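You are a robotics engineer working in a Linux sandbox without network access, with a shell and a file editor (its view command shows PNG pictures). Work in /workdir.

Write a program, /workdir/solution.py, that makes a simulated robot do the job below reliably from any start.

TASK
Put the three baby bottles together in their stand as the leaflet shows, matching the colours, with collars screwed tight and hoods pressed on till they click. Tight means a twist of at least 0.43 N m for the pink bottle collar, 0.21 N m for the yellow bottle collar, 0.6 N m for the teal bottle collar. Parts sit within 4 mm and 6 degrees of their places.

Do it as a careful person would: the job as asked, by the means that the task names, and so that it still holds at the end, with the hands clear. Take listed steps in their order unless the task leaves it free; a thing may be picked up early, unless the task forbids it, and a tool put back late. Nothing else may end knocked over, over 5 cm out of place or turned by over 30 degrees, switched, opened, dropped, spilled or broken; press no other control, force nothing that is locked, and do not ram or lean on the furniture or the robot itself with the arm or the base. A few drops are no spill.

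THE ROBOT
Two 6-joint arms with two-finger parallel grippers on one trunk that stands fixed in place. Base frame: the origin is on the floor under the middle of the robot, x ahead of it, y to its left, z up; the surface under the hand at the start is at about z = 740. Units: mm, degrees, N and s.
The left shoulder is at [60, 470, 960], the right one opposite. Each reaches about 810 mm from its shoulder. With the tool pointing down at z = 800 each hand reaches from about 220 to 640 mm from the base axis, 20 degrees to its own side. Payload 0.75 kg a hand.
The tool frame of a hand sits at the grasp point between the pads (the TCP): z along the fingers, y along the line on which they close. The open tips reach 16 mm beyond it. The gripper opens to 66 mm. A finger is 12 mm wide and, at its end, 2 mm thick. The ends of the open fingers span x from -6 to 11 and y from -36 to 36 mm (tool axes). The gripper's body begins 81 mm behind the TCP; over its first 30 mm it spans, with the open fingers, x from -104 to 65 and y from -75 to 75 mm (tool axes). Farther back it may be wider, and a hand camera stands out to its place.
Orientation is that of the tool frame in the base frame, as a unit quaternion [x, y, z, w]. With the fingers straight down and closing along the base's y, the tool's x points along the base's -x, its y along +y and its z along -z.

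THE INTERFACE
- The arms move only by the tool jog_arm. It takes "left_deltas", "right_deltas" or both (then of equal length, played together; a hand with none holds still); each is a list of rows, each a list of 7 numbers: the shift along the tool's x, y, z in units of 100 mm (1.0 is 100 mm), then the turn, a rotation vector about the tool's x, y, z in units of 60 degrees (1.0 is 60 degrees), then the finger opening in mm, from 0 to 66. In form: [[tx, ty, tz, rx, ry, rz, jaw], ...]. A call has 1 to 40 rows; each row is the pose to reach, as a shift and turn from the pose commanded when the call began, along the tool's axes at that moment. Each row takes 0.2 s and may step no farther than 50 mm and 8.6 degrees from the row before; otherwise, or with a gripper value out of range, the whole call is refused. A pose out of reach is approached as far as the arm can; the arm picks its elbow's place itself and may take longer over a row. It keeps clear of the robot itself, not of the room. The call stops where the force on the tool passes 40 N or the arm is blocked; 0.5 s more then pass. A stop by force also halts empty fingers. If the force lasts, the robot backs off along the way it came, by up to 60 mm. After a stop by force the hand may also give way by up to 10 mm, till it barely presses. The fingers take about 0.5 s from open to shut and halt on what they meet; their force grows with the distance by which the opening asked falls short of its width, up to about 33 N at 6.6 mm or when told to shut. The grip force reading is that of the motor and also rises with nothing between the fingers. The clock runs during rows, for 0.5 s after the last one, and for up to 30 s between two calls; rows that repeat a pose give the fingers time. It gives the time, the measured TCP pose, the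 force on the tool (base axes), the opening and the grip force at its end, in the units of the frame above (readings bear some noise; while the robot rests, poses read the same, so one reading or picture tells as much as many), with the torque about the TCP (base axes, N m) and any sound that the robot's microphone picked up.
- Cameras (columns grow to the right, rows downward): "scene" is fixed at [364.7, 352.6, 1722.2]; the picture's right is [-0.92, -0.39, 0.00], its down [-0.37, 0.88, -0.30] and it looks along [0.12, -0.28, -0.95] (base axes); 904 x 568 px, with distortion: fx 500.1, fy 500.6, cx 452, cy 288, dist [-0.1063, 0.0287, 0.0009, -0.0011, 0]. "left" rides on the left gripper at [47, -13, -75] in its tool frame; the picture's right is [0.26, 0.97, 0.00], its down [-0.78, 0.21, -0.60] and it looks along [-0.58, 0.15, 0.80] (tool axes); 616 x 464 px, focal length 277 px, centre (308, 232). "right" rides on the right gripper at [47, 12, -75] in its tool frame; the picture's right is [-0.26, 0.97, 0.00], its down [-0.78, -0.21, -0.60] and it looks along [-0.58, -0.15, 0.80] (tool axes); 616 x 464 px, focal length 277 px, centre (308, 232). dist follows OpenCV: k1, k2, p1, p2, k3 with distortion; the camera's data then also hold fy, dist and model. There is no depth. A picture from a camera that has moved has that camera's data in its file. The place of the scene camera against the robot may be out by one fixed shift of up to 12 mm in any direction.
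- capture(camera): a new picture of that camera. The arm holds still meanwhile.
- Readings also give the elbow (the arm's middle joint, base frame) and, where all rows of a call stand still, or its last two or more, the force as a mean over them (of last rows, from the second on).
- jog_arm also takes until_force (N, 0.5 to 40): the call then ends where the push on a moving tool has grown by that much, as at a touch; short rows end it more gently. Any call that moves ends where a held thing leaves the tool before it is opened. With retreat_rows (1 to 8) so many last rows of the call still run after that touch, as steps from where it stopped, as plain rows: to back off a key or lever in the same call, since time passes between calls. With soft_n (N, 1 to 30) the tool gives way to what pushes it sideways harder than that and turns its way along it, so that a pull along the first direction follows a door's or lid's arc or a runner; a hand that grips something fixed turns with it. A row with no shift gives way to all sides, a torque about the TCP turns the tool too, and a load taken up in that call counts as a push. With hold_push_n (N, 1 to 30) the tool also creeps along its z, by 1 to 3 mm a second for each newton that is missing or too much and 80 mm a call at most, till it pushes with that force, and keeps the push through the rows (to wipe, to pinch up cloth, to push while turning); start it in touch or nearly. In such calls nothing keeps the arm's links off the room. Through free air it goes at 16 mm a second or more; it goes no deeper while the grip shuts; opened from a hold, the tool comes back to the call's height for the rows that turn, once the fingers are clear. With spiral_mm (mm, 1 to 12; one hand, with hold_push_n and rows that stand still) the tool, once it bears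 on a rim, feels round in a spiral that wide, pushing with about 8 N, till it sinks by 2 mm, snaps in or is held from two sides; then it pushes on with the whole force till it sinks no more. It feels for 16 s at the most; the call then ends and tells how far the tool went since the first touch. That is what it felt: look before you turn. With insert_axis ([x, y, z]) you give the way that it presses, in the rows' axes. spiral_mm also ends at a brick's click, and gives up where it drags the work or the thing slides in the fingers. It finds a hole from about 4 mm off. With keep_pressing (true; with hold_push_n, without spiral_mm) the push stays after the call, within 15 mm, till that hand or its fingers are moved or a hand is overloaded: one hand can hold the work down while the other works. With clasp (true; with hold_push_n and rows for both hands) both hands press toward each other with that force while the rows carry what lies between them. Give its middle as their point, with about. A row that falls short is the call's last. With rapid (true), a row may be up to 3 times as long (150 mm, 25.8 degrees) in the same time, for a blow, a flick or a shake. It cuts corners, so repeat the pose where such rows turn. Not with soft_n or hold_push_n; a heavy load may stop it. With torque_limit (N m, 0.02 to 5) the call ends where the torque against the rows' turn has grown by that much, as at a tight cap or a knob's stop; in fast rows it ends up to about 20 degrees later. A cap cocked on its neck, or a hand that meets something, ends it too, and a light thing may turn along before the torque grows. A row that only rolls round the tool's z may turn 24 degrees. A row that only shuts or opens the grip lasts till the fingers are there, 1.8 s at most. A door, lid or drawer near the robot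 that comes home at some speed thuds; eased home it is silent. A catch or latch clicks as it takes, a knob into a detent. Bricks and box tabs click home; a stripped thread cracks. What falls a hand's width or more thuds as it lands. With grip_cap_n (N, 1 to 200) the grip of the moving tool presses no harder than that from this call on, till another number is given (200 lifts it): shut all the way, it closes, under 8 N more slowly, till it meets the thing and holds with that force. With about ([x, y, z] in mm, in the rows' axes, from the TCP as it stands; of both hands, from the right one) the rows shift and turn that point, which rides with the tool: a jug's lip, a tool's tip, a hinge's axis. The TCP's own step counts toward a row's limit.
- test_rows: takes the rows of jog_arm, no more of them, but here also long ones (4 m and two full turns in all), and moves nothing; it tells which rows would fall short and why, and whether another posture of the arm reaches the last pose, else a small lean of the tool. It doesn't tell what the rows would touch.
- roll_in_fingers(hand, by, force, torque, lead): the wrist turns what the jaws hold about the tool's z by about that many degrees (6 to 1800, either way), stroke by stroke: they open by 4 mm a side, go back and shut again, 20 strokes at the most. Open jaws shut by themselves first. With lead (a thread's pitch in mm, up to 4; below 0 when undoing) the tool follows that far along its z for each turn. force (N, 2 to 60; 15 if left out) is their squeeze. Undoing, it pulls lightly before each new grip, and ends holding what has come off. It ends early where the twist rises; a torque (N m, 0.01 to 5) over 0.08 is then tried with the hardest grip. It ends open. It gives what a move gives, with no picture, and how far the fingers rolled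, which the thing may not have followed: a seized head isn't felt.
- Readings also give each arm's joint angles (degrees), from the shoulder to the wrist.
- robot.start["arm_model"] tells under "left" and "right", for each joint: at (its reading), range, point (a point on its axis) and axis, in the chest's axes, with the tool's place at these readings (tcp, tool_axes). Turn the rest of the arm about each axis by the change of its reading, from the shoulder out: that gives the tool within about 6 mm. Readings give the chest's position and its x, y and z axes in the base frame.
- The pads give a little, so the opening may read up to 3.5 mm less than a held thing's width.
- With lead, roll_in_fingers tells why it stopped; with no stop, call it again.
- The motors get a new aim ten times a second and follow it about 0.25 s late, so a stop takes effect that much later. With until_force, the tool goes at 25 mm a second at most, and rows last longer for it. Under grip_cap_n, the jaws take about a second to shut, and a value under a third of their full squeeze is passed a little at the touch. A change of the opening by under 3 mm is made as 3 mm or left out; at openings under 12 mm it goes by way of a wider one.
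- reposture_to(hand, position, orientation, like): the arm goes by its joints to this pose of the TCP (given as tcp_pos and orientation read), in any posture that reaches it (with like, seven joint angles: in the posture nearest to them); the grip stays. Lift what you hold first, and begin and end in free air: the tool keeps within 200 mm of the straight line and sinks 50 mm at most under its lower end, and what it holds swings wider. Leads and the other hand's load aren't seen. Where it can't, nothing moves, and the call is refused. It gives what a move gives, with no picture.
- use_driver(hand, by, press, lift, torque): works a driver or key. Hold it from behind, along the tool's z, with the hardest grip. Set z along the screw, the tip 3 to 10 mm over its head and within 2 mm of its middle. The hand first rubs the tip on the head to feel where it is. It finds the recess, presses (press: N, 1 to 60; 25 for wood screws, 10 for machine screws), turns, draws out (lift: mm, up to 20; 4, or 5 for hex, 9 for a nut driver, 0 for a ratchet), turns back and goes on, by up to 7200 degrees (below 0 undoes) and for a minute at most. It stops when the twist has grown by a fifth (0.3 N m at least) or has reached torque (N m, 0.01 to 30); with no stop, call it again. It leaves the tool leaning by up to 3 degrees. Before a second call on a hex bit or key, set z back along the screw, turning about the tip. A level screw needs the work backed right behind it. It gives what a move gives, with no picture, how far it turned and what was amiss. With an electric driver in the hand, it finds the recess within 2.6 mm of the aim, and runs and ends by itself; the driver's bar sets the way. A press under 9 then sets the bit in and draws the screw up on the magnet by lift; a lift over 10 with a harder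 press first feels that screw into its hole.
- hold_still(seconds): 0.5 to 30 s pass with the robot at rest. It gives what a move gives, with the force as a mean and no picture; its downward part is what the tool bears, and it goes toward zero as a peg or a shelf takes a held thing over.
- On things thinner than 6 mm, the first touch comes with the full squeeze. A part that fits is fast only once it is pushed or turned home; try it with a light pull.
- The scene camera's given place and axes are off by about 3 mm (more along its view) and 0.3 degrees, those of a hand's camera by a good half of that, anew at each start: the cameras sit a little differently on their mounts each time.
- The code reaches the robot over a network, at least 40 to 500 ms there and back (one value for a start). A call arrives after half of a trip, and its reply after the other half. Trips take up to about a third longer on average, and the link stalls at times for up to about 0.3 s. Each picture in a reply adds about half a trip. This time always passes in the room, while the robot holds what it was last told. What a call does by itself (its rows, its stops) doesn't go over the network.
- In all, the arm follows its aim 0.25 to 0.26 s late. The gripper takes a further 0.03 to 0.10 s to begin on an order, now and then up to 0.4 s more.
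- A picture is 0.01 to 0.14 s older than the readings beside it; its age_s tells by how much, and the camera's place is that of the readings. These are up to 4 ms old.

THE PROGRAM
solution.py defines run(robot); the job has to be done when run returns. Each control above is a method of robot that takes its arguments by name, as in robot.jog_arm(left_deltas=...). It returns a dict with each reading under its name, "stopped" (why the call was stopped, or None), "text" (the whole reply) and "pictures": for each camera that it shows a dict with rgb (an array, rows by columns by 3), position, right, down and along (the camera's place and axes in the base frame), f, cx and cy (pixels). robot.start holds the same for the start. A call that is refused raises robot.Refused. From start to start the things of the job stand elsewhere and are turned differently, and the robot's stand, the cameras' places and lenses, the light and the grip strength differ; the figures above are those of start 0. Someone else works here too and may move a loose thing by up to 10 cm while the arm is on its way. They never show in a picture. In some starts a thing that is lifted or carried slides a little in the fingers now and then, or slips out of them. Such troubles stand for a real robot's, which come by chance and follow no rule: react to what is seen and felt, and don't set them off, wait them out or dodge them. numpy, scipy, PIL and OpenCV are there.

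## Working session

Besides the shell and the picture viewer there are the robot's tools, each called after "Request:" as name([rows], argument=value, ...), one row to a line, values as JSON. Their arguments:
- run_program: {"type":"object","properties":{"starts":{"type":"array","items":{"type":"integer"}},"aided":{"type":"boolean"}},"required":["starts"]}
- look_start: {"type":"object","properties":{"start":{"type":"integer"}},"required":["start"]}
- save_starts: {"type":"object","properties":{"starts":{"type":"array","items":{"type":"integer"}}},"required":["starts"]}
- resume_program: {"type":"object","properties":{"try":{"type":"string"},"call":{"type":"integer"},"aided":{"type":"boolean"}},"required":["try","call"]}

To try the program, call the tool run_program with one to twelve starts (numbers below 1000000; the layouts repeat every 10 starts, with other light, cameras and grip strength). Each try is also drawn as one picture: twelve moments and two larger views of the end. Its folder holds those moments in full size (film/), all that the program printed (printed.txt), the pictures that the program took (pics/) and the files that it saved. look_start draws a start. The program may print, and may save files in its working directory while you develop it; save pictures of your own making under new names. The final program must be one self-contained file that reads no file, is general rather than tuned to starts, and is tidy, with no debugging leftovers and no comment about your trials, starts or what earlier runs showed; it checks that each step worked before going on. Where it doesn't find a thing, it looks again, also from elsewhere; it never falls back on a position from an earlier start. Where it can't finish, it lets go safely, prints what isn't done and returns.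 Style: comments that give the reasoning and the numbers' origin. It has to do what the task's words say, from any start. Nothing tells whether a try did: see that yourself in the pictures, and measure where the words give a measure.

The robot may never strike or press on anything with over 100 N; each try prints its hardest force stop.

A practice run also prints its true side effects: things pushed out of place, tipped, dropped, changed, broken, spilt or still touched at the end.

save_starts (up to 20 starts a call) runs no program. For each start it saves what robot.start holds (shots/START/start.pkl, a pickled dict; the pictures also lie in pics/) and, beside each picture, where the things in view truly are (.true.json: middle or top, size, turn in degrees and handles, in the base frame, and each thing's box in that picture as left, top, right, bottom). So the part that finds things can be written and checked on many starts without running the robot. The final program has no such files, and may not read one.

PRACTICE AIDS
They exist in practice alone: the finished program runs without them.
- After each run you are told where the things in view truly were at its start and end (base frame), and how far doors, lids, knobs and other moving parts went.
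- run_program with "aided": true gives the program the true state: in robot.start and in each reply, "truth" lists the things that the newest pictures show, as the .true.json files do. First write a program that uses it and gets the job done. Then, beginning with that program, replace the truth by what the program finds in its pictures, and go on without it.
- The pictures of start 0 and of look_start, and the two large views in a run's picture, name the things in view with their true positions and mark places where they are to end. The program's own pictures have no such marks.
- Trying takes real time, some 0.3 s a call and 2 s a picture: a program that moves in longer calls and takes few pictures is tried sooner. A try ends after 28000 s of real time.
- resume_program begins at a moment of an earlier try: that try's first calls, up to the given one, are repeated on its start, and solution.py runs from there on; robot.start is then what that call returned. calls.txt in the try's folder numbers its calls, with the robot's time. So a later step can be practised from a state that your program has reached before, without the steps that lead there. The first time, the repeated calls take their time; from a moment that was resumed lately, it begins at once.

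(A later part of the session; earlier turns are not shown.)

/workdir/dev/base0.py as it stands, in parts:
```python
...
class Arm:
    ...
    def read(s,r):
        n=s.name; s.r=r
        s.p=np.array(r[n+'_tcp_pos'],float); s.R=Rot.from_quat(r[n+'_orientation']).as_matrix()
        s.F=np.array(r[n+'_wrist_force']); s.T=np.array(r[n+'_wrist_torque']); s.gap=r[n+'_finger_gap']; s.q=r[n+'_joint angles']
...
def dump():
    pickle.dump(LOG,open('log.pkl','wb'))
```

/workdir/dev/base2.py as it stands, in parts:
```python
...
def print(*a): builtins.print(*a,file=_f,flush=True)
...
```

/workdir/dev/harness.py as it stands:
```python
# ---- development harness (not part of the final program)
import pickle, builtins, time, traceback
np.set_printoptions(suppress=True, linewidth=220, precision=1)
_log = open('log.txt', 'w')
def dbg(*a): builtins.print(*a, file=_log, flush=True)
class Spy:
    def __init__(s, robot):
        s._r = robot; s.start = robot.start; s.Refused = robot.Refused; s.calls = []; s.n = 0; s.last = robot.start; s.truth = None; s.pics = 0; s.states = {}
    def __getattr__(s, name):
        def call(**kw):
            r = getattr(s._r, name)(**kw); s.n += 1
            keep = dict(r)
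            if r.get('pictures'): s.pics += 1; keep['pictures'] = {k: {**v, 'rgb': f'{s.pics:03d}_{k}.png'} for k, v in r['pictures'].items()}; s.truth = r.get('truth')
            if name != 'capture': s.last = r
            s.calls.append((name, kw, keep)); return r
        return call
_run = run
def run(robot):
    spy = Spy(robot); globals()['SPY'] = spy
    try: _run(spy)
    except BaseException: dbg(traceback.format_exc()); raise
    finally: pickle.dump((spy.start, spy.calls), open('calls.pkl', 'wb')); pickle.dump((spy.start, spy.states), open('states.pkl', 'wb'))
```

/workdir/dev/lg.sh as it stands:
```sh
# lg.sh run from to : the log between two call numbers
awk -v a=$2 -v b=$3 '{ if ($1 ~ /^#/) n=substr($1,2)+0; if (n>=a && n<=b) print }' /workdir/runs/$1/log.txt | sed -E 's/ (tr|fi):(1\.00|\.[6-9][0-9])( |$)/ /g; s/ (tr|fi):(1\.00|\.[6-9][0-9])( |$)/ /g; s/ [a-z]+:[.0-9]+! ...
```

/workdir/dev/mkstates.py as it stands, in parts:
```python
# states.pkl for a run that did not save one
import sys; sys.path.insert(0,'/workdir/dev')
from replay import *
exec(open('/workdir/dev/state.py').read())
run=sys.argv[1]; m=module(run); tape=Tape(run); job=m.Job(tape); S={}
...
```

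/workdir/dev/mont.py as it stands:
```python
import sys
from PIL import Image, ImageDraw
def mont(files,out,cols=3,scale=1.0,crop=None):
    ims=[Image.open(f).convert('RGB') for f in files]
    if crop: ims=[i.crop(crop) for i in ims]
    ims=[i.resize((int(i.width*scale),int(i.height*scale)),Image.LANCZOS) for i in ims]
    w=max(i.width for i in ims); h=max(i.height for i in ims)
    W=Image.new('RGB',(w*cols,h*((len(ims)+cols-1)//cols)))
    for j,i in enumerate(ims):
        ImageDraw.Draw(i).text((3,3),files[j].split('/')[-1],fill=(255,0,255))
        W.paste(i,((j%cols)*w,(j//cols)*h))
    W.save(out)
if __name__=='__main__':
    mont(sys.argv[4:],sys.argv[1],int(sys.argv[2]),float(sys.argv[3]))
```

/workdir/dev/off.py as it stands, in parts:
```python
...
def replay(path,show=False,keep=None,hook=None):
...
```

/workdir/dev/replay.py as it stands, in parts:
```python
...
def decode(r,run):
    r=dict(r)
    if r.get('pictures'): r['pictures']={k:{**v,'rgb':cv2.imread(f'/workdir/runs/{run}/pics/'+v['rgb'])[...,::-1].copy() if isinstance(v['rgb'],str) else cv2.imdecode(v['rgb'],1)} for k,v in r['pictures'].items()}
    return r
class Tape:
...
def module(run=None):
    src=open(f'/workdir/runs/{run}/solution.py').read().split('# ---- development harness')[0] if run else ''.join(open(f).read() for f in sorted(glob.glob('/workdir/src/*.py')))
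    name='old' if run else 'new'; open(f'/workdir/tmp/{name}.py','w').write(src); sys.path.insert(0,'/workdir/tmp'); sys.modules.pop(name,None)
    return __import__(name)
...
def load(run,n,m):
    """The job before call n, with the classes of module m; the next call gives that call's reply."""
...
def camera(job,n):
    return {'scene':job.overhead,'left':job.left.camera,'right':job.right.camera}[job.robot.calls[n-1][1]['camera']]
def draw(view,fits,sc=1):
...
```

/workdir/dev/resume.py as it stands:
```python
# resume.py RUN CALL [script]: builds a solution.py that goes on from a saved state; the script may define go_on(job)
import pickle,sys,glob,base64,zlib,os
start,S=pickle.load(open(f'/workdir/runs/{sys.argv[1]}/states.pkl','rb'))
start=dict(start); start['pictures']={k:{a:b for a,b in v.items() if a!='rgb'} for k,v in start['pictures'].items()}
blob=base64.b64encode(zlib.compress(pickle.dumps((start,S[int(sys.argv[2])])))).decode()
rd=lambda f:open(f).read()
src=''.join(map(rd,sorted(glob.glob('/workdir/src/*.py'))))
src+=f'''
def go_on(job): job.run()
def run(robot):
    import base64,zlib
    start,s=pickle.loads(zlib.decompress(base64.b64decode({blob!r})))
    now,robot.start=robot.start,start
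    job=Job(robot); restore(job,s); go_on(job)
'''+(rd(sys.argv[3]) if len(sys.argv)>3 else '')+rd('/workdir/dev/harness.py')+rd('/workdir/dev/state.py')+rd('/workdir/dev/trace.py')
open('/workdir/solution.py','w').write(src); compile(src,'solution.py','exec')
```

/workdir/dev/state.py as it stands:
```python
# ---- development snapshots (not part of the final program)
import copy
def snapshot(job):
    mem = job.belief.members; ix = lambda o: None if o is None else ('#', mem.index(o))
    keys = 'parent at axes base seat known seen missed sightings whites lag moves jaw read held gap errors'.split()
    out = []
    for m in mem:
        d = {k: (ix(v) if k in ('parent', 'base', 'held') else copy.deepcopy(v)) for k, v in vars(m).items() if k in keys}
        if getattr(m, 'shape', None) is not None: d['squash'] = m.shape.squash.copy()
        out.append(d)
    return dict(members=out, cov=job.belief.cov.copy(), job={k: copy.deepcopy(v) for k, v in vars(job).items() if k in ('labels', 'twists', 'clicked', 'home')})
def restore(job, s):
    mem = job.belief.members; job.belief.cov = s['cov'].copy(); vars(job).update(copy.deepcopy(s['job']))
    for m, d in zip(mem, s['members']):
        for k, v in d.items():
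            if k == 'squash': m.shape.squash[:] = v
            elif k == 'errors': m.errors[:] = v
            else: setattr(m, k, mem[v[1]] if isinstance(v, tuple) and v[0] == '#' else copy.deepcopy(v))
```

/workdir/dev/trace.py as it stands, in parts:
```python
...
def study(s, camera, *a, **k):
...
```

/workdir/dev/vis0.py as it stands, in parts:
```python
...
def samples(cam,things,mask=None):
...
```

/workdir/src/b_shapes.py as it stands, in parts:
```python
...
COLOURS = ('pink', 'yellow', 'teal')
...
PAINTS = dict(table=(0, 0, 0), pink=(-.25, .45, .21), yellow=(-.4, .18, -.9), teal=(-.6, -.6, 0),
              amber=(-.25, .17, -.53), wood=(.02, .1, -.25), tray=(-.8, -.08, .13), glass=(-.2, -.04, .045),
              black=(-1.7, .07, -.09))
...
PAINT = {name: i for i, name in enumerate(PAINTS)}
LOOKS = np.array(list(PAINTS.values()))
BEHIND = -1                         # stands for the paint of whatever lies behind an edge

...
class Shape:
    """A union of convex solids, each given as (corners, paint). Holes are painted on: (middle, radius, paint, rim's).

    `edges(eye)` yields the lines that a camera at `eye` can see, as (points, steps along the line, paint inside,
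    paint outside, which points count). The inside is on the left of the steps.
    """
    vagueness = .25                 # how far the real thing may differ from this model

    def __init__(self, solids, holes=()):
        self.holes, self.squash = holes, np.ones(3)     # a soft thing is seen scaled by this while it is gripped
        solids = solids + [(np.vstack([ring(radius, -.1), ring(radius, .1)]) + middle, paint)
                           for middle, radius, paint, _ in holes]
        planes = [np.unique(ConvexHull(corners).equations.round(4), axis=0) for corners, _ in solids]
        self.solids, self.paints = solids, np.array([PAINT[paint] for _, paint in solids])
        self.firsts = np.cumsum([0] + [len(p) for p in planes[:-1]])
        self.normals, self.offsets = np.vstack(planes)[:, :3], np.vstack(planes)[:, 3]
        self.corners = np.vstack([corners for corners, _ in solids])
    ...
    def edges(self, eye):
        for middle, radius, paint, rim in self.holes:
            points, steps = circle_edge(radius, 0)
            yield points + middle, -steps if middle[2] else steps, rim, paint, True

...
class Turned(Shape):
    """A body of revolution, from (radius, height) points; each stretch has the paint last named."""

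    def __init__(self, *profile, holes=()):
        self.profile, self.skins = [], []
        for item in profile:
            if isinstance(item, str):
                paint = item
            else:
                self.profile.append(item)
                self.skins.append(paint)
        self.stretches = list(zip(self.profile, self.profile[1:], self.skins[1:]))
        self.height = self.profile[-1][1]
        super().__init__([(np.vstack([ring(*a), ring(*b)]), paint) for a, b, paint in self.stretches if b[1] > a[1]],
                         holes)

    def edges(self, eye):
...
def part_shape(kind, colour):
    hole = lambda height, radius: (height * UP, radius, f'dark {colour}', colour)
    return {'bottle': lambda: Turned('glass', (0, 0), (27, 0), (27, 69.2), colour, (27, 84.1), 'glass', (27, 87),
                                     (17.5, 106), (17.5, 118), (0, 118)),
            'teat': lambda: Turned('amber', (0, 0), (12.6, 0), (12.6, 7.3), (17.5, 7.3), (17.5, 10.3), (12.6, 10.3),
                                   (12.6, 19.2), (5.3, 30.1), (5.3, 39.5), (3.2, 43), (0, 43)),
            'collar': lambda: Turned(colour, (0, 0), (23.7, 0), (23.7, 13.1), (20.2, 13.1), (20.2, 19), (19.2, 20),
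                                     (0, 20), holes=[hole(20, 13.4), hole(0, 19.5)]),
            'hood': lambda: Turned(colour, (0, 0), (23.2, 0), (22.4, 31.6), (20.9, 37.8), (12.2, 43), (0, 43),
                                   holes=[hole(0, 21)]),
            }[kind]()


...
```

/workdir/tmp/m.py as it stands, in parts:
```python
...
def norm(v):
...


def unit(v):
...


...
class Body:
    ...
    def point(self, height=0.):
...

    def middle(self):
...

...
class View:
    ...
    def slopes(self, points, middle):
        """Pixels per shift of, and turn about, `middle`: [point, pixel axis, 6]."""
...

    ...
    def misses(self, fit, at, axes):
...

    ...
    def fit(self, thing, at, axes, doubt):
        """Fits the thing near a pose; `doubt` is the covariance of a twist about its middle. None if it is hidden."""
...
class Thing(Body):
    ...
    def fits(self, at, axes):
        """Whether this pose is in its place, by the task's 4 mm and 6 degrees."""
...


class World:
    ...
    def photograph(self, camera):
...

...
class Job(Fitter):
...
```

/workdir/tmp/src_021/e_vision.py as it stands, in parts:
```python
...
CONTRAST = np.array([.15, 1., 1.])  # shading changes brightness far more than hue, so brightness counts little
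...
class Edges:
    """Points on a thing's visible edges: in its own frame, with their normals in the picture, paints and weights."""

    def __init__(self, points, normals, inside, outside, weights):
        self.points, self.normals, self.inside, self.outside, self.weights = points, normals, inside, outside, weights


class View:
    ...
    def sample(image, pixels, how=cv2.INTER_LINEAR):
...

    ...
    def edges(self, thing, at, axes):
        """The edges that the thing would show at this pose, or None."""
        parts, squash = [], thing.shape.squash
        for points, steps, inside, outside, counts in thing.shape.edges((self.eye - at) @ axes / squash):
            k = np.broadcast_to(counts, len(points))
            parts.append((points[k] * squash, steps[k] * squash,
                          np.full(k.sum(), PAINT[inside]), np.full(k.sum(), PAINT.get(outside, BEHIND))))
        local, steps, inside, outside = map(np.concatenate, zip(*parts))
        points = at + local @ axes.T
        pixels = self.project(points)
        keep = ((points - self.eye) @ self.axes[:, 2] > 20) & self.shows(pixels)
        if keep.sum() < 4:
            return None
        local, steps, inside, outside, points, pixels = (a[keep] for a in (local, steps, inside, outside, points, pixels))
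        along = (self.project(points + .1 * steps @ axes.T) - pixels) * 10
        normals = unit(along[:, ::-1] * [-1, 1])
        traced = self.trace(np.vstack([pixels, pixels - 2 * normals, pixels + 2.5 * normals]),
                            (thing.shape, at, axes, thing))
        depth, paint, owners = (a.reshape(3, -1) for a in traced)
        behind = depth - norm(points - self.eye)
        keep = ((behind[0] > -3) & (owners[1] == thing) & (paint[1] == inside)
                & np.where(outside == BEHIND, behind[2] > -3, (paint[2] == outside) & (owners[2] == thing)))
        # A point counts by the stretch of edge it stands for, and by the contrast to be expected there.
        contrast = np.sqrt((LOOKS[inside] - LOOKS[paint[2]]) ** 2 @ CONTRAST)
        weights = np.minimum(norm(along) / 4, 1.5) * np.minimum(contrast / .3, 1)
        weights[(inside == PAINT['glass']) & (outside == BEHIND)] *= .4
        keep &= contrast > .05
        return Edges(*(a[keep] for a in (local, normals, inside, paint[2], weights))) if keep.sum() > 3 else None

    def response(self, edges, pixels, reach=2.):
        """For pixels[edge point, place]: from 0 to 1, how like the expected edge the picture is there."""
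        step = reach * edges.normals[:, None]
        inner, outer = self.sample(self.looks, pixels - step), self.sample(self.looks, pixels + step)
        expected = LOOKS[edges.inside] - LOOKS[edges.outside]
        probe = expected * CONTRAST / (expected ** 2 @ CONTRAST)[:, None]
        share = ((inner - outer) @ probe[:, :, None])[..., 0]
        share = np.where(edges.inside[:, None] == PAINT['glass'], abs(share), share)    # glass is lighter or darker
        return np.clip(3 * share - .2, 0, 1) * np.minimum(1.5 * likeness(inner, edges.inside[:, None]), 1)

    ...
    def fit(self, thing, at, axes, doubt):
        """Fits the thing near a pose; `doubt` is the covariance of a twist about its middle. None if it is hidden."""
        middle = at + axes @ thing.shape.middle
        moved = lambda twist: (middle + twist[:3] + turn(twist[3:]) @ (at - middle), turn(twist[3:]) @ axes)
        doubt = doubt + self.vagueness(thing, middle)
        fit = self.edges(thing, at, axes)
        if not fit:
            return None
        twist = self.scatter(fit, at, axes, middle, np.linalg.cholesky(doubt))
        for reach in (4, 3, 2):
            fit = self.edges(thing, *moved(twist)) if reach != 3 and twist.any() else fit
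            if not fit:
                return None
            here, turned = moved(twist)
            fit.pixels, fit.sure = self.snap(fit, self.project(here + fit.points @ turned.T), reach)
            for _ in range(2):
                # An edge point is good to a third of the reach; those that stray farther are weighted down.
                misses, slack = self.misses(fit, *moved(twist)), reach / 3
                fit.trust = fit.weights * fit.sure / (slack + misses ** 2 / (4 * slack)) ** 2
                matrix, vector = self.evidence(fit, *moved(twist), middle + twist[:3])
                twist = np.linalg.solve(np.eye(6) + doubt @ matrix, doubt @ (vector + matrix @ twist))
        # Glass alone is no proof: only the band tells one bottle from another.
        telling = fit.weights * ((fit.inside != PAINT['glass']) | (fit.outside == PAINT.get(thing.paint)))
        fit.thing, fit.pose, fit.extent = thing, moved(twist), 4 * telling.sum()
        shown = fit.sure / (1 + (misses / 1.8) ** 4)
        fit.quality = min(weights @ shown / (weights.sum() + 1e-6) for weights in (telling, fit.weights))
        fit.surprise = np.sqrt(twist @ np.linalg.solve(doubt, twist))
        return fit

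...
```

View /workdir/tmp/a.png

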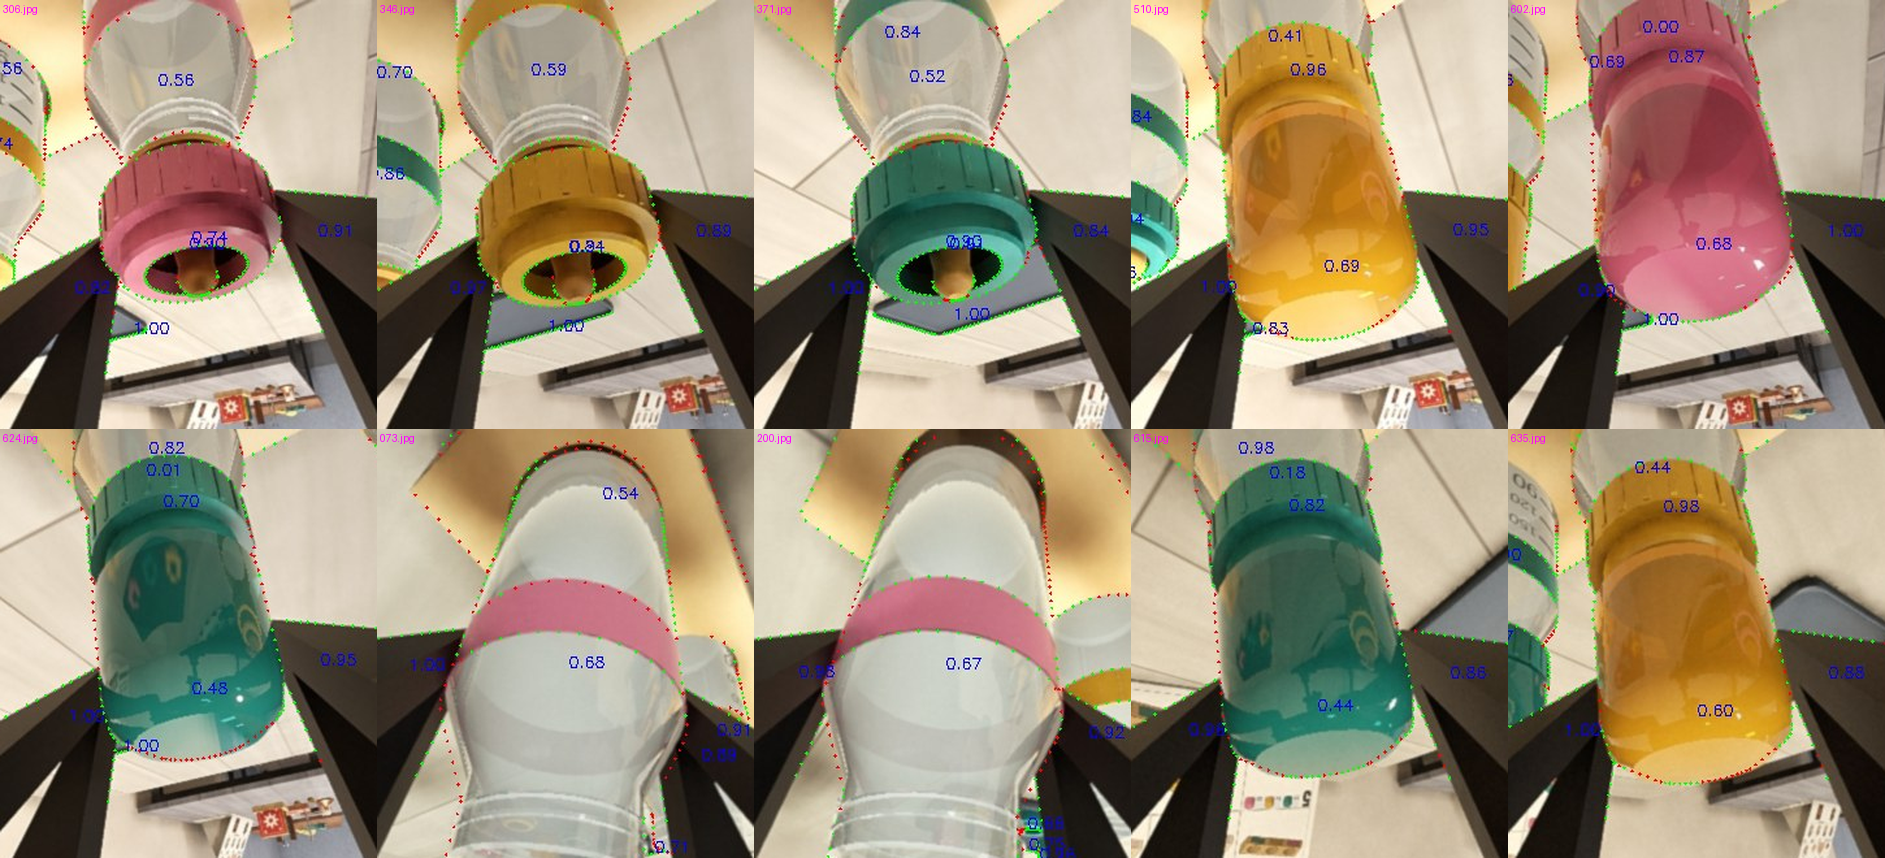

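```bash
cd /workdir && sh dev/lg.sh 027_start1 379 386 150 | grep look; sh dev/lg.sh 027_start1 420 430 150 | grep look; ls runs/027_start1/pics/*.png | sed -n '140,150p' | xargs -n1 basename | tr '\n' ' '; python3 - <<'E'
import pickle,cv2,numpy as np
st,c=pickle.load(open('/workdir/runs/027_start1/calls.pkl','rb'))
ns=[n for n in range(379,430) if c[n-1][0]=='capture' and c[n-1][1]['camera']=='right'][:1]+[303,68]
ims=[]
for n in ns:
    p=list(c[n-1][2]['pictures'].values())[0]; ims.append(cv2.resize(cv2.imdecode(p['rgb'],1)[:420,170:450],None,fx=2.3,fy=2.3,interpolation=cv2.INTER_CUBIC))
cv2.imwrite('/workdir/tmp/a.png',np.hstack(ims)); print(ns,[n+1 for n in range(len(c)) if c[n][0]=='capture'][136:147])
E
```

```text
#379 look left 0.4s st:1.00(-0.7,-2.7,-0.2) pc:.92 yc:.95 yb:.92 tb:.93 tc:.89(-0.4,-3.8,0.0) pb:.90 ph:.98 yh:.92 te:.94 te:.80 th:.96 te:.97
#385 look right 0.3s yb:.90 pb:.80(-0.5,-4.0,-0.3) pc:.78(-0.6,-3.6,0.4) st:.27!108/0(-0.7,-2.8,-0.2) te:.86 tb:.84 tc:.73 
#386 look left 0.3s pc:.91(-0.6,-3.6,0.4) yc:.97 st:.57!233/1(-0.7,-2.8,-0.2) yb:.87 tb:.86 pb:.63(-0.5,-4.0,-0.3) te:.87 te:.81 
#421 look right 0.2s fi:.59!144/0 yb:.87 pb:.84(0.3,-4.5,-0.1) pc:.85(0.5,-3.8,0.2) te:.96 tc:.67(-0.6,-3.8,-0.2) yc:.63
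#422 look left 0.2s yc:.96 pc:.95(-0.0,-3.4,0.0) st:.91(-0.9,-3.6,-0.2) yb:.86 tb:.87 pb:.70(-0.0,-3.8,-0.2) te:1.00 te:.86 
#425 look right 0.2s tb:.90 yb:.92(-0.9,-4.0,-0.3) pb:.85 yc:.85(-0.6,-3.8,0.3) st:.63(-1.2,-3.6,-0.2) pc:.72 te:.82
#426 look left 0.3s yc:.97(-0.8,-3.5,0.3) tc:.90 pc:.83 st:.74(-1.4,-3.5,-0.2) pb:.74 tb:.56!172/1 te:.95 yb:.75(-1.2,-3.9,-0.3) te:.85 te:.95 
387_left.png 389_right.png 390_left.png 392_right.png 393_left.png 396_right.png 397_left.png 399_right.png 401_right.png 407_right.png 408_left.png [385, 303, 68] [344, 346, 347, 349, 350, 353, 354, 356, 358, 363, 364]
```

View /workdir/tmp/a.png

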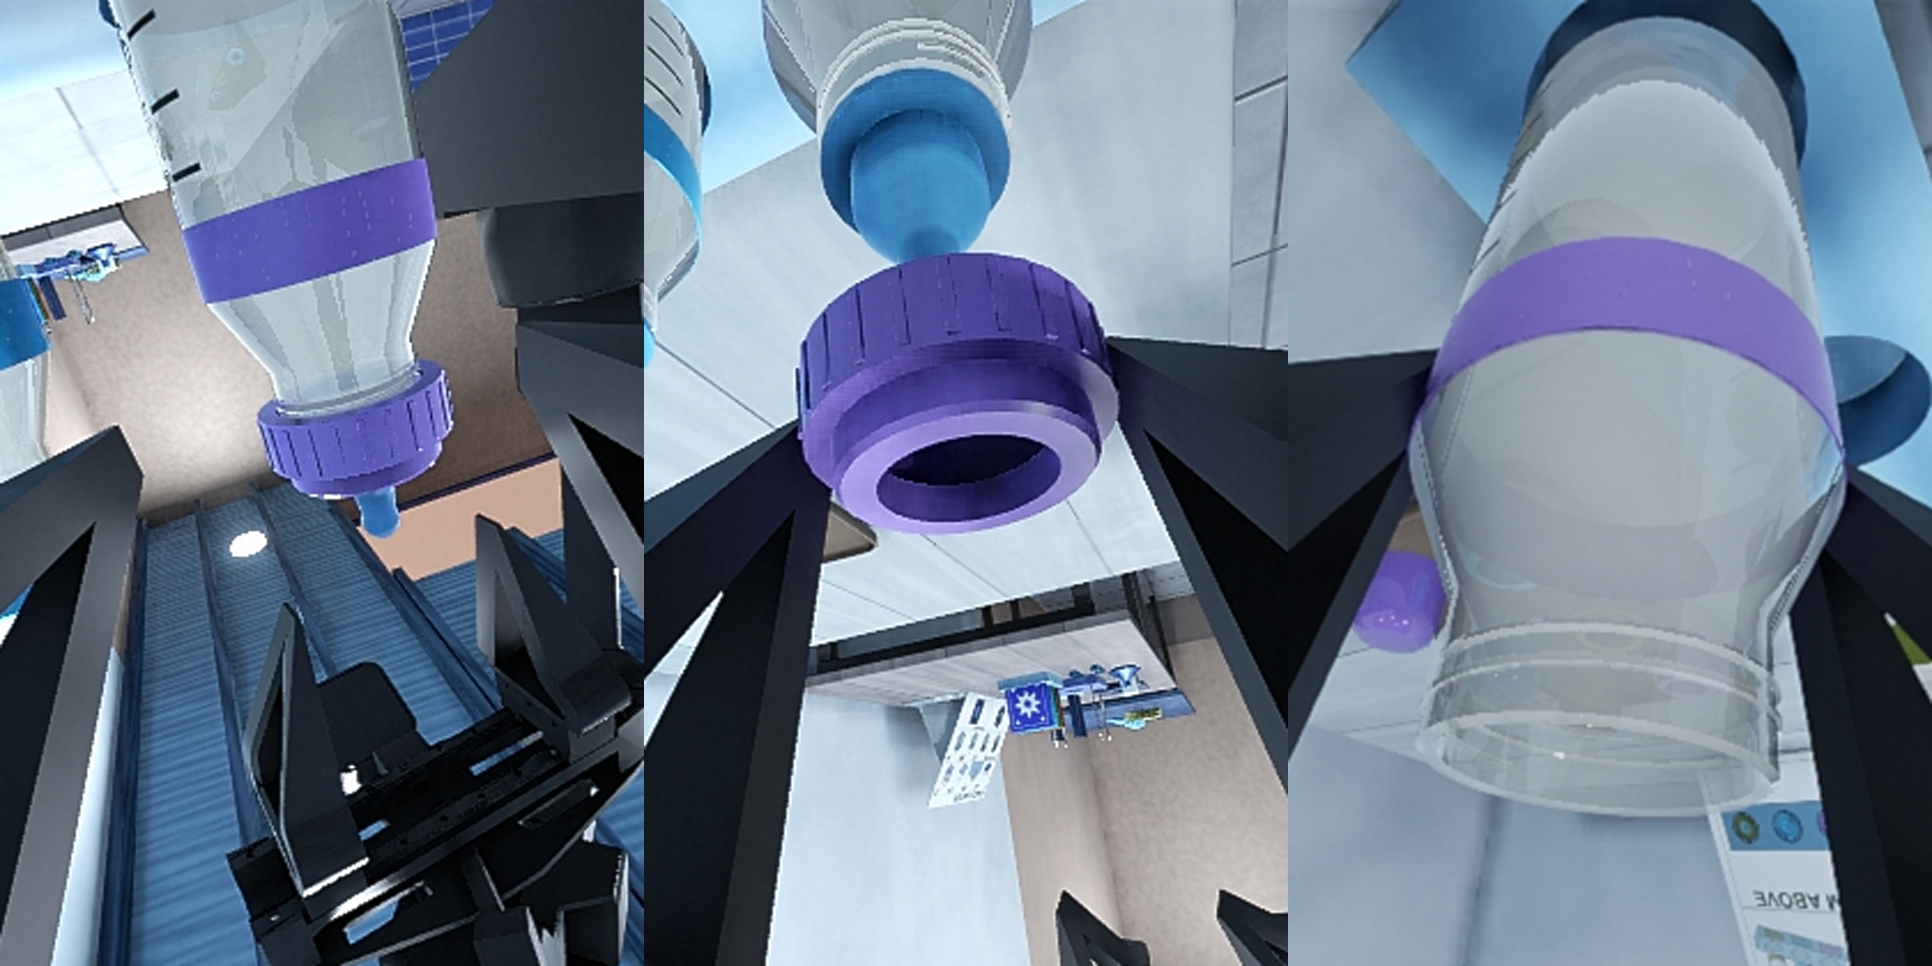

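```bash
cd /workdir && export OMP_NUM_THREADS=1 && cat > dev/mkviews.py <<'E'
# the state after every picture of a run
import sys; sys.path.insert(0,'/workdir/dev')
from replay import *
exec(open('/workdir/dev/state.py').read())
run=sys.argv[1]; m=module(run); tape=Tape(run); job=m.Job(tape); S={}
def g(cam,f=job.study):
    before=snapshot(job); before['cov']=before['cov'].astype(np.float64); v=f(cam); s=snapshot(job); s['cov']=np.zeros((1,1)); S[tape.n]=(before,s); return v
job.study=g
try: job.run()
except Stop: pass
pickle.dump(S,open(f'/workdir/tmp/views_{run}.pkl','wb')); print(run,len(S))
E
cat > dev/prof.py <<'E'
import sys; sys.path.insert(0,'/workdir/dev')
from replay import *
exec(open('/workdir/dev/state.py').read())
m=module(); kind=sys.argv[1]; samples=[]
for run in ('027_start0','027_start1','027_start2','027_start3'):
    S=pickle.load(open(f'/workdir/tmp/views_{run}.pkl','rb')); tape=Tape(run); job=m.Job(tape); last=[]; k=0
    for n,(b,s) in S.items():
        restore(job,s); cam=camera(job,n); eye=cam.pose()[0]
        near=[t for t in job.things if t.kind==kind and t.known and m.norm(t.middle()-eye)<200]
        near=[t for t in near if not any(t is u and m.norm(e-(eye-t.point()))<12 for u,e in last)]
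        if not near or k>=22: continue
        last+=[(t,eye-t.point()) for t in near]
        if kind!='hood' and (n+len(last))%2: continue
        tape.n=n-1; v=job.photograph(cam); k+=1; v.solids=v.camera=None
        samples+=[(v,t,t.pose(),t.shape.squash.copy()) for t in near]
    tape.calls=None
print(len(samples))
shape=samples[0][1].shape; P=np.array(shape.profile,float)
for it in range(4):
    H=np.eye(P.size)/1.5**2; g=np.zeros(P.size); Q=[]; done={}
    for v,t,pose,sq in samples:
        if t not in done:
            items=[x for p,s in zip(P,t.shape.skins) for x in (s,tuple(p))]; t.shape=done[t]=m.Turned(*items,holes=t.shape.holes)
        t.shape.squash[:]=sq; doubt=np.diag(np.repeat([1,1*m.DEG],3)**2)
        f=v.fit(t,*pose,doubt)
        if not f or f.extent<60: continue
        Q.append(f.quality); at,ax=f.pose; loc=f.points/sq; rz=np.c_[m.norm(loc[:,:2]),loc[:,2]]
        a,d=P[:-1],np.diff(P,axis=0); u=np.clip(((rz[:,None]-a)*d).sum(2)/(d*d).sum(1),0,1); dist=m.norm(a+u[...,None]*d-rz[:,None]); i=dist.argmin(1); r=np.arange(len(i)); u=u[r,i]; on=dist[r,i]<.05
        sl=np.sum(v.slopes(at+f.points@ax.T,at+ax@t.shape.middle)*f.normals[...,None],axis=1)
        d2=np.c_[np.sum(sl[:,:3]*(m.unit(loc*[1,1,0])@ax.T),1),sl[:,:3]@ax[:,2]]*on[:,None]
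        J=np.zeros((len(i),len(P),2)); J[r,i]+=d2*(1-u)[:,None]; J[r,i+1]+=d2*u[:,None]; J=J.reshape(len(i),-1)
        e=v.misses(f,*pose); A=np.c_[sl,J]; w=f.trust*.1; N=(A.T*w)@A; b=(A.T*w)@e; N[:6,:6]+=np.linalg.inv(doubt)
        K=N[6:,:6]@np.linalg.inv(N[:6,:6]); H+=N[6:,6:]-K@N[:6,6:]; g+=b[6:]-K@b[:6]
    # equal values in neighbouring vertices stay equal; zeros stay zero
    groups=[]
    for c in (0,1):
        for j in range(len(P)):
            if P[j,c]==0: continue
            if j and P[j,c]==P[j-1,c]: groups[-1].append(2*j+c)
            else: groups.append([2*j+c])
    T=np.zeros((P.size,len(groups)))
    for j,gr in enumerate(groups): T[gr,j]=1
    P=P+(T@np.linalg.solve(T.T@H@T,T.T@g)).reshape(P.shape)
    print(kind,'q %.3f low %.2f'%(np.mean(Q),np.percentile(Q,10)),' '.join('(%.1f, %.1f)'%tuple(p) for p in P))
E
for p in "0 1" "2 3"; do for s in $p; do python3 dev/mkviews.py 027_start$s 2>&1 | tail -1 & sleep 3; done; wait; done
python3 - <<'E'
s=open('/workdir/src/b_shapes.py').read()
s=s.replace("""(27, 84.1), 'glass', (27, 87),
                                     (17.5, 106), (17.5, 118), (0, 118))""","""(27, 84.1), 'glass', (17.2, 103),
                                     (17.2, 118), (0, 118))""")
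open('/workdir/src/b_shapes.py','w').write(s)
E
timeout 250 python3 dev/prof.py bottle 2>&1 | tail -6 | cut -c1-200
```

```text
027_start0 185
027_start1 238
027_start3 239
027_start2 282
160
bottle q 0.792 low 0.66 (0.0, 0.0) (27.1, 0.0) (27.1, 69.2) (27.1, 84.5) (17.4, 103.5) (17.4, 118.4) (0.0, 118.4)
bottle q 0.803 low 0.67 (0.0, 0.0) (27.1, 0.0) (27.1, 69.3) (27.1, 84.6) (17.5, 103.8) (17.5, 118.5) (0.0, 118.5)
bottle q 0.805 low 0.66 (0.0, 0.0) (27.1, 0.0) (27.1, 69.3) (27.1, 84.6) (17.5, 103.8) (17.5, 118.6) (0.0, 118.6)
bottle q 0.807 low 0.68 (0.0, 0.0) (27.1, 0.0) (27.1, 69.2) (27.1, 84.6) (17.6, 103.8) (17.6, 118.6) (0.0, 118.6)
```

```bash
cd /workdir && export OMP_NUM_THREADS=1 && python3 - <<'E'
s=open('/workdir/src/b_shapes.py').read()
s=s.replace("""(27, 69.2), colour, (27, 84.1), 'glass', (17.2, 103),
                                     (17.2, 118), (0, 118))""","""(27, 69.1), colour, (27, 84.4), 'glass', (17.5, 103.6),
                                     (17.5, 118.3), (0, 118.3))""")
s=s.replace("(23.2, 0), (22.4, 31.6), (20.9, 37.8), (12.2, 43), (0, 43)","(23.2, 0), (22.4, 31.6), (20.9, 37.3), (17.5, 40.8), (13, 43), (0, 43)")
open('/workdir/src/b_shapes.py','w').write(s)
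s=s.replace("BEHIND = -1 ","SHADED = np.array([PAINT[f'dark {name}' if name in COLOURS else name] for name in PAINTS])\nBEHIND = -1 ")
s=s.replace("""    def __init__(self, *profile, holes=()):
        self.profile, self.skins = [], []""","""    def __init__(self, *profile, holes=(), sheen=0.):
        self.profile, self.skins, self.sheen = [], [], sheen""")
s=s.replace("""may differ from this model
""","""may differ from this model
    sheen = 0.                      # how far in from its outline a glossy thing mirrors the room, not its own paint
""")
s=s.replace("holes=[hole(0, 21)]),","holes=[hole(0, 21)], sheen=2.5),")
open('/workdir/src/b_shapes.py','w').write(s)
s=open('/workdir/src/e_vision.py').read()
s=s.replace('''    def __init__(self, points, normals, inside, outside, weights):
        self.points, self.normals, self.inside, self.outside, self.weights = points, normals, inside, outside, weights
''','''    def __init__(self, points, normals, inside, outside, weights, faint, sheen):
        self.points, self.normals, self.inside, self.outside, self.weights = points, normals, inside, outside, weights
        self.faint, self.sheen = faint, sheen
''')
s=s.replace('''        # A point counts by the stretch of edge it stands for, and by the contrast to be expected there.
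        contrast = np.sqrt((LOOKS[inside] - LOOKS[paint[2]]) ** 2 @ CONTRAST)
''','''        # In front of another part of its own colour, a part stands out only by the shadow that it casts.
        faint = (paint[2] == inside) & (owners[2] != thing)
        outside = np.where(faint, SHADED[inside], paint[2])
        # A point counts by the stretch of edge it stands for, and by the contrast to be expected there.
        contrast = np.sqrt((LOOKS[inside] - LOOKS[outside]) ** 2 @ CONTRAST)
''')
s=s.replace('''        weights[(inside == PAINT['glass']) & (outside == BEHIND)] *= .4
        keep &= contrast > .05
        return Edges(*(a[keep] for a in (local, normals, inside, paint[2], weights))) if keep.sum() > 3 else None
''','''        weights[(inside == PAINT['glass']) & (outside != PAINT[thing.paint])] *= .4
        keep &= contrast > .05
        if keep.sum() < 4:
            return None
        sheen = thing.shape.sheen * self.focal[0] / norm(points - self.eye)
        return Edges(*(a[keep] for a in (local, normals, inside, outside, weights, faint, sheen)))
''')
s=s.replace('''        step = reach * edges.normals[:, None]
        inner, outer = self.sample(self.looks, pixels - step), self.sample(self.looks, pixels + step)
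''','''        inner = self.sample(self.looks, pixels - (np.maximum(edges.sheen, reach)[:, None] * edges.normals)[:, None])
        outer = self.sample(self.looks, pixels + reach * edges.normals[:, None])
''')
s=s.replace('''        telling = fit.weights * ((fit.inside != PAINT['glass']) | (fit.outside == PAINT.get(thing.paint)))
''','''        plain = fit.weights * ~fit.faint
        telling = plain * ((fit.inside != PAINT['glass']) | (fit.outside == PAINT[thing.paint]))
''').replace("for weights in (telling, fit.weights))","for weights in (telling, plain))")
open('/workdir/src/e_vision.py','w').write(s)
E
(timeout 550 python3 dev/prof.py hood 2>&1 | tail -5 | cut -c1-200 & sleep 3; for k in collar teat; do timeout 250 python3 dev/prof.py $k 2>&1 | tail -5 | sed -n '1,2p;5p' | cut -c1-200; done; wait)
```

```text
175
hood q 0.773 low 0.54 (0.0, 0.0) (23.1, 0.0) (22.4, 30.9) (20.8, 37.7) (16.8, 41.7) (13.6, 43.1) (0.0, 43.1)
hood q 0.781 low 0.57 (0.0, 0.0) (23.1, 0.0) (22.4, 30.4) (20.8, 37.9) (16.2, 42.1) (13.8, 43.2) (0.0, 43.2)
hood q 0.786 low 0.57 (0.0, 0.0) (23.1, 0.0) (22.4, 30.3) (20.7, 37.9) (16.0, 42.3) (13.9, 43.2) (0.0, 43.2)
hood q 0.785 low 0.55 (0.0, 0.0) (23.1, 0.0) (22.4, 30.2) (20.7, 38.0) (15.9, 42.4) (13.9, 43.2) (0.0, 43.2)
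176
collar q 0.883 low 0.77 (0.0, 0.0) (23.7, 0.0) (23.7, 12.9) (20.3, 12.9) (20.3, 18.7) (19.3, 20.1) (0.0, 20.1)
collar q 0.883 low 0.77 (0.0, 0.0) (23.7, 0.0) (23.7, 12.6) (20.6, 12.6) (20.6, 17.8) (18.9, 19.9) (0.0, 19.9)
187
teat q 0.890 low 0.74 (0.0, 0.0) (12.5, 0.0) (12.5, 7.4) (17.5, 7.4) (17.5, 10.2) (12.5, 10.2) (12.5, 19.5) (5.1, 30.2) (5.1, 40.2) (3.1, 42.9) (0.0, 42.9)
teat q 0.912 low 0.79 (0.0, 0.0) (12.4, 0.0) (12.4, 7.5) (17.5, 7.5) (17.5, 10.2) (12.5, 10.2) (12.5, 19.6) (5.0, 30.4) (5.0, 40.6) (2.8, 43.0) (0.0, 43.0)
```

```bash
cd /workdir && export OMP_NUM_THREADS=1 && python3 - <<'E'
s=open('/workdir/src/b_shapes.py').read()
s=s.replace("(23.2, 0), (22.4, 31.6), (20.9, 37.3), (17.5, 40.8), (13, 43), (0, 43)","(23.1, 0), (22.4, 30.2), (20.7, 38), (15, 43.1), (0, 43.1)")
s=s.replace("""(12.6, 0), (12.6, 7.3), (17.5, 7.3), (17.5, 10.3), (12.6, 10.3),
                                   (12.6, 19.2), (5.3, 30.1), (5.3, 39.5), (3.2, 43), (0, 43))""","""(12.5, 0), (12.5, 7.4), (17.5, 7.4), (17.5, 10.2), (12.5, 10.2),
                                   (12.5, 19.6), (5, 30.4), (5, 40.6), (2.8, 43), (0, 43))""")
s=s.replace("(23.7, 13.1), (20.2, 13.1), (20.2, 19), (19.2, 20),","(23.7, 12.8), (20.4, 12.8), (20.4, 18), (19, 20),")
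open('/workdir/src/b_shapes.py','w').write(s)
E
cat > dev/rej.py <<'E'
# runs study anew on every stored picture; lists what is rejected although it is well in view
import sys; sys.path.insert(0,'/workdir/dev')
from replay import *
exec(open('/workdir/dev/state.py').read())
m=module(); os.makedirs('/workdir/tmp/rej',exist_ok=True)
for run in sys.argv[1:]:
    S=pickle.load(open(f'/workdir/tmp/views_{run}.pkl','rb')); tape=Tape(run); job=m.Job(tape); tot={}; bad={}
    for k,(n,(b,s)) in enumerate(S.items()):
        restore(job,b); tape.n=n-1; cam=camera(job,n); v=job.study(cam)
        for t,f in v.fits.items():
            if f.extent>60 and t.name!='finger':
                key=t.kind+('-held' if t.parent is cam.parent is not None else ''); tot[key]=tot.get(key,0)+1
                if not f.good:
                    bad.setdefault(key,[]).append('%d:%.2f'%(n,f.quality)); cv2.imwrite(f'/workdir/tmp/rej/{key}_{run[-1]}_{n}.jpg',draw(v,{t:f})[...,::-1])
    for k in tot:
        if k in bad: print(run,k,len(bad.get(k,[])),'/',tot[k],' '.join(bad.get(k,[])[:14]).replace('0.','.'))
E
rm -rf tmp/rej; (python3 dev/rej.py 027_start0 027_start2 > tmp/o1 2>&1 & sleep 3; python3 dev/rej.py 027_start1 027_start3 > tmp/o2 2>&1; wait; cat tmp/o1 tmp/o2 | cut -c1-170)
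```

```text
027_start0 stand 10 / 149 53:.53 83:.53 134:.37 148:.47 154:.58 367:.45 374:.42 445:.49 452:.53 511:.56
027_start0 teat 6 / 196 5:.49 5:.24 27:.60 229:.43 299:.22 445:.45
027_start0 bottle 16 / 310 283:.54 296:.51 299:.55 360:.52 367:.53 374:.53 395:.57 400:.41 408:.48 415:.48 432:.06 437:.00 445:.06 452:.04
027_start0 collar 1 / 221 389:.50
027_start2 stand 4 / 231 273:.56 629:.42 636:.46 675:.48
027_start2 teat 9 / 321 5:.60 457:.60 460:.35 485:.14 499:.50 532:.59 675:.52 768:.00 855:.00
027_start2 bottle 17 / 440 529:.51 546:.53 561:.44 568:.49 584:.52 588:.09 603:.19 622:.57 629:.51 636:.54 660:.47 694:.10 699:.01 708:.10
027_start2 collar 5 / 309 650:.59 654:.49 689:.52 762:.45 855:.47
027_start2 hood 1 / 145 900:.54
027_start2 hood-held 1 / 16 842:.58
027_start1 stand 18 / 207 184:.54 306:.55 309:.58 385:.26 386:.58 389:.52 396:.42 405:.44 421:.22 425:.56 438:.47 447:.47 475:.50 482:.50
027_start1 teat 8 / 210 309:.58 317:.45 325:.57 463:.58 468:.59 552:.00 585:.00 587:.00
027_start1 bottle 15 / 408 306:.56 371:.50 396:.57 405:.55 426:.56 431:.38 438:.51 447:.51 463:.06 468:.01 475:.13 482:.19 494:.43 631:.44
027_start1 collar 5 / 305 458:.57 550:.55 552:.46 585:.53 587:.46
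027_start3 stand 26 / 202 73:.53 76:.59 88:.50 91:.51 97:.50 110:.51 113:.55 126:.49 129:.54 132:.56 139:.52 142:.51 147:.53 150:.54
027_start3 teat 10 / 242 5:.12 5:.24 16:.54 395:.39 396:.58 433:.59 439:.56 532:.57 673:.00 675:.00
027_start3 bottle 9 / 362 480:.54 487:.52 495:.54 518:.52 549:.07 554:.04 561:.08 568:.15 723:.35
027_start3 collar 4 / 242 374:.59 512:.43 673:.49 675:.39
027_start3 hood-held 1 / 12 693:.57
```

```bash
cd /workdir && python3 dev/mont.py tmp/a.png 4 0.75 tmp/rej/stand_3_73.jpg tmp/rej/stand_0_134.jpg tmp/rej/stand_1_385.jpg tmp/rej/bottle_0_432.jpg tmp/rej/bottle_2_561.jpg tmp/rej/bottle_1_426.jpg tmp/rej/collar_0_389.jpg tmp/rej/collar_2_654.jpg tmp/rej/hood-held_2_842.jpg tmp/rej/hood_2_900.jpg tmp/rej/teat_0_229.jpg tmp/rej/bottle_1_494.jpg
```

```text
(no output)
```

View /workdir/tmp/a.png

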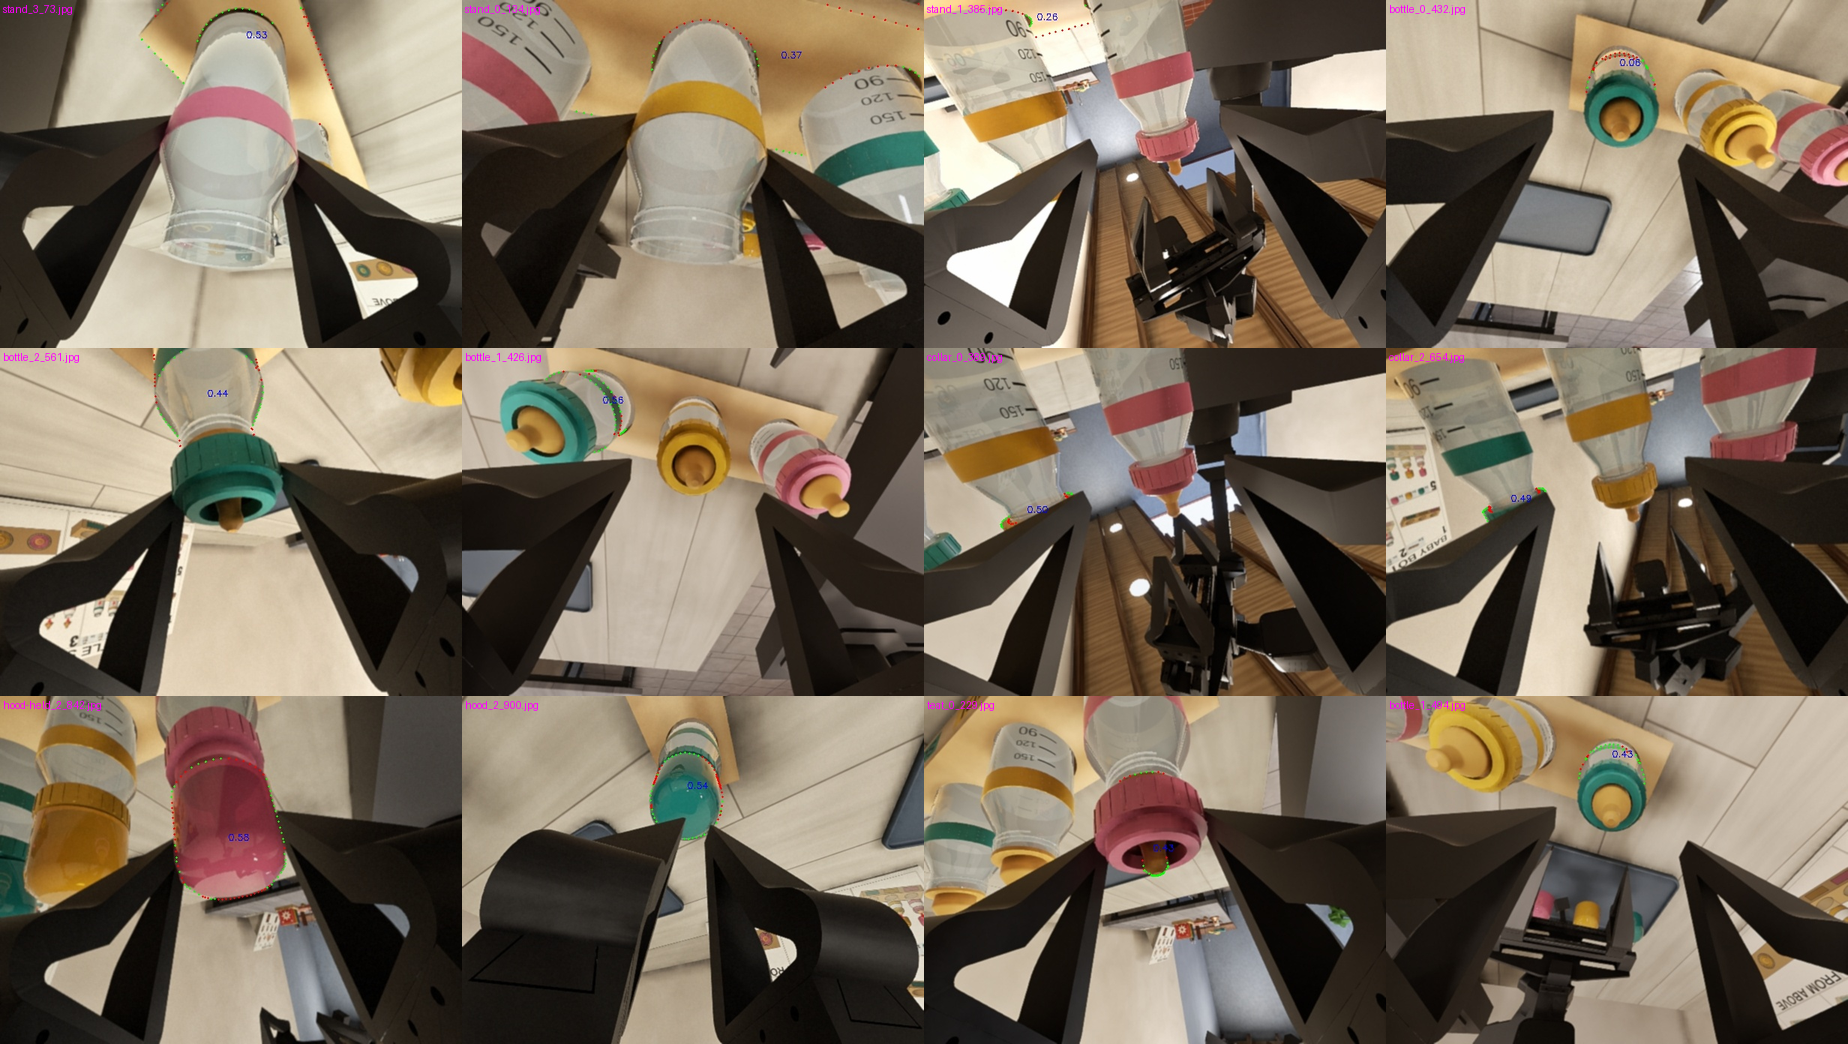

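```bash
cd /workdir && sed -i "s/s.pics += 1; //; s/{s.pics:03d}/{s.n:03d}/; s/ s.pics = 0;//" dev/harness.py && python3 - <<'E'
import glob,os
caps=[int(l.split()[0]) for l in open('/workdir/runs/027_start1/calls.txt') if 'capture' in l]
pics=[os.path.basename(f) for f in sorted(glob.glob('/workdir/runs/027_start1/pics/*.png'))][3:]
print(list(zip(caps,pics))[::25],len(caps),len(pics))
s=open('/workdir/dev/harness.py').read().replace("keep['pictures'] = {k: {**v, 'rgb': f'{s.n:03d}_{k}.png'}","s.pics += 1; keep['pictures'] = {k: {**v, 'rgb': s.pics}").replace("s.states = {}","s.pics = 2; s.states = {}")
open('/workdir/dev/harness.py','w').write(s)
s=open('/workdir/dev/replay.py').read().replace("cv2.imread(f'/workdir/runs/{run}/pics/'+v['rgb'])[...,::-1].copy() if isinstance(v['rgb'],str)","cv2.imread(sorted(glob.glob(f'/workdir/runs/{run}/pics/*.png'),key=lambda f:int(os.path.basename(f).split('_')[0]))[v['rgb']])[...,::-1].copy() if isinstance(v['rgb'],int)")
open('/workdir/dev/replay.py','w').write(s)
E
python3 dev/resume.py 027_start2 750 dev/x3.py
```

```text
[(3, '004_scene.png'), (69, '088_right.png'), (130, '157_left.png'), (200, '234_left.png'), (253, '291_right.png'), (317, '358_right.png'), (375, '419_left.png'), (501, '552_right.png'), (564, '617_left.png'), (625, '680_left.png')] 238 238
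```

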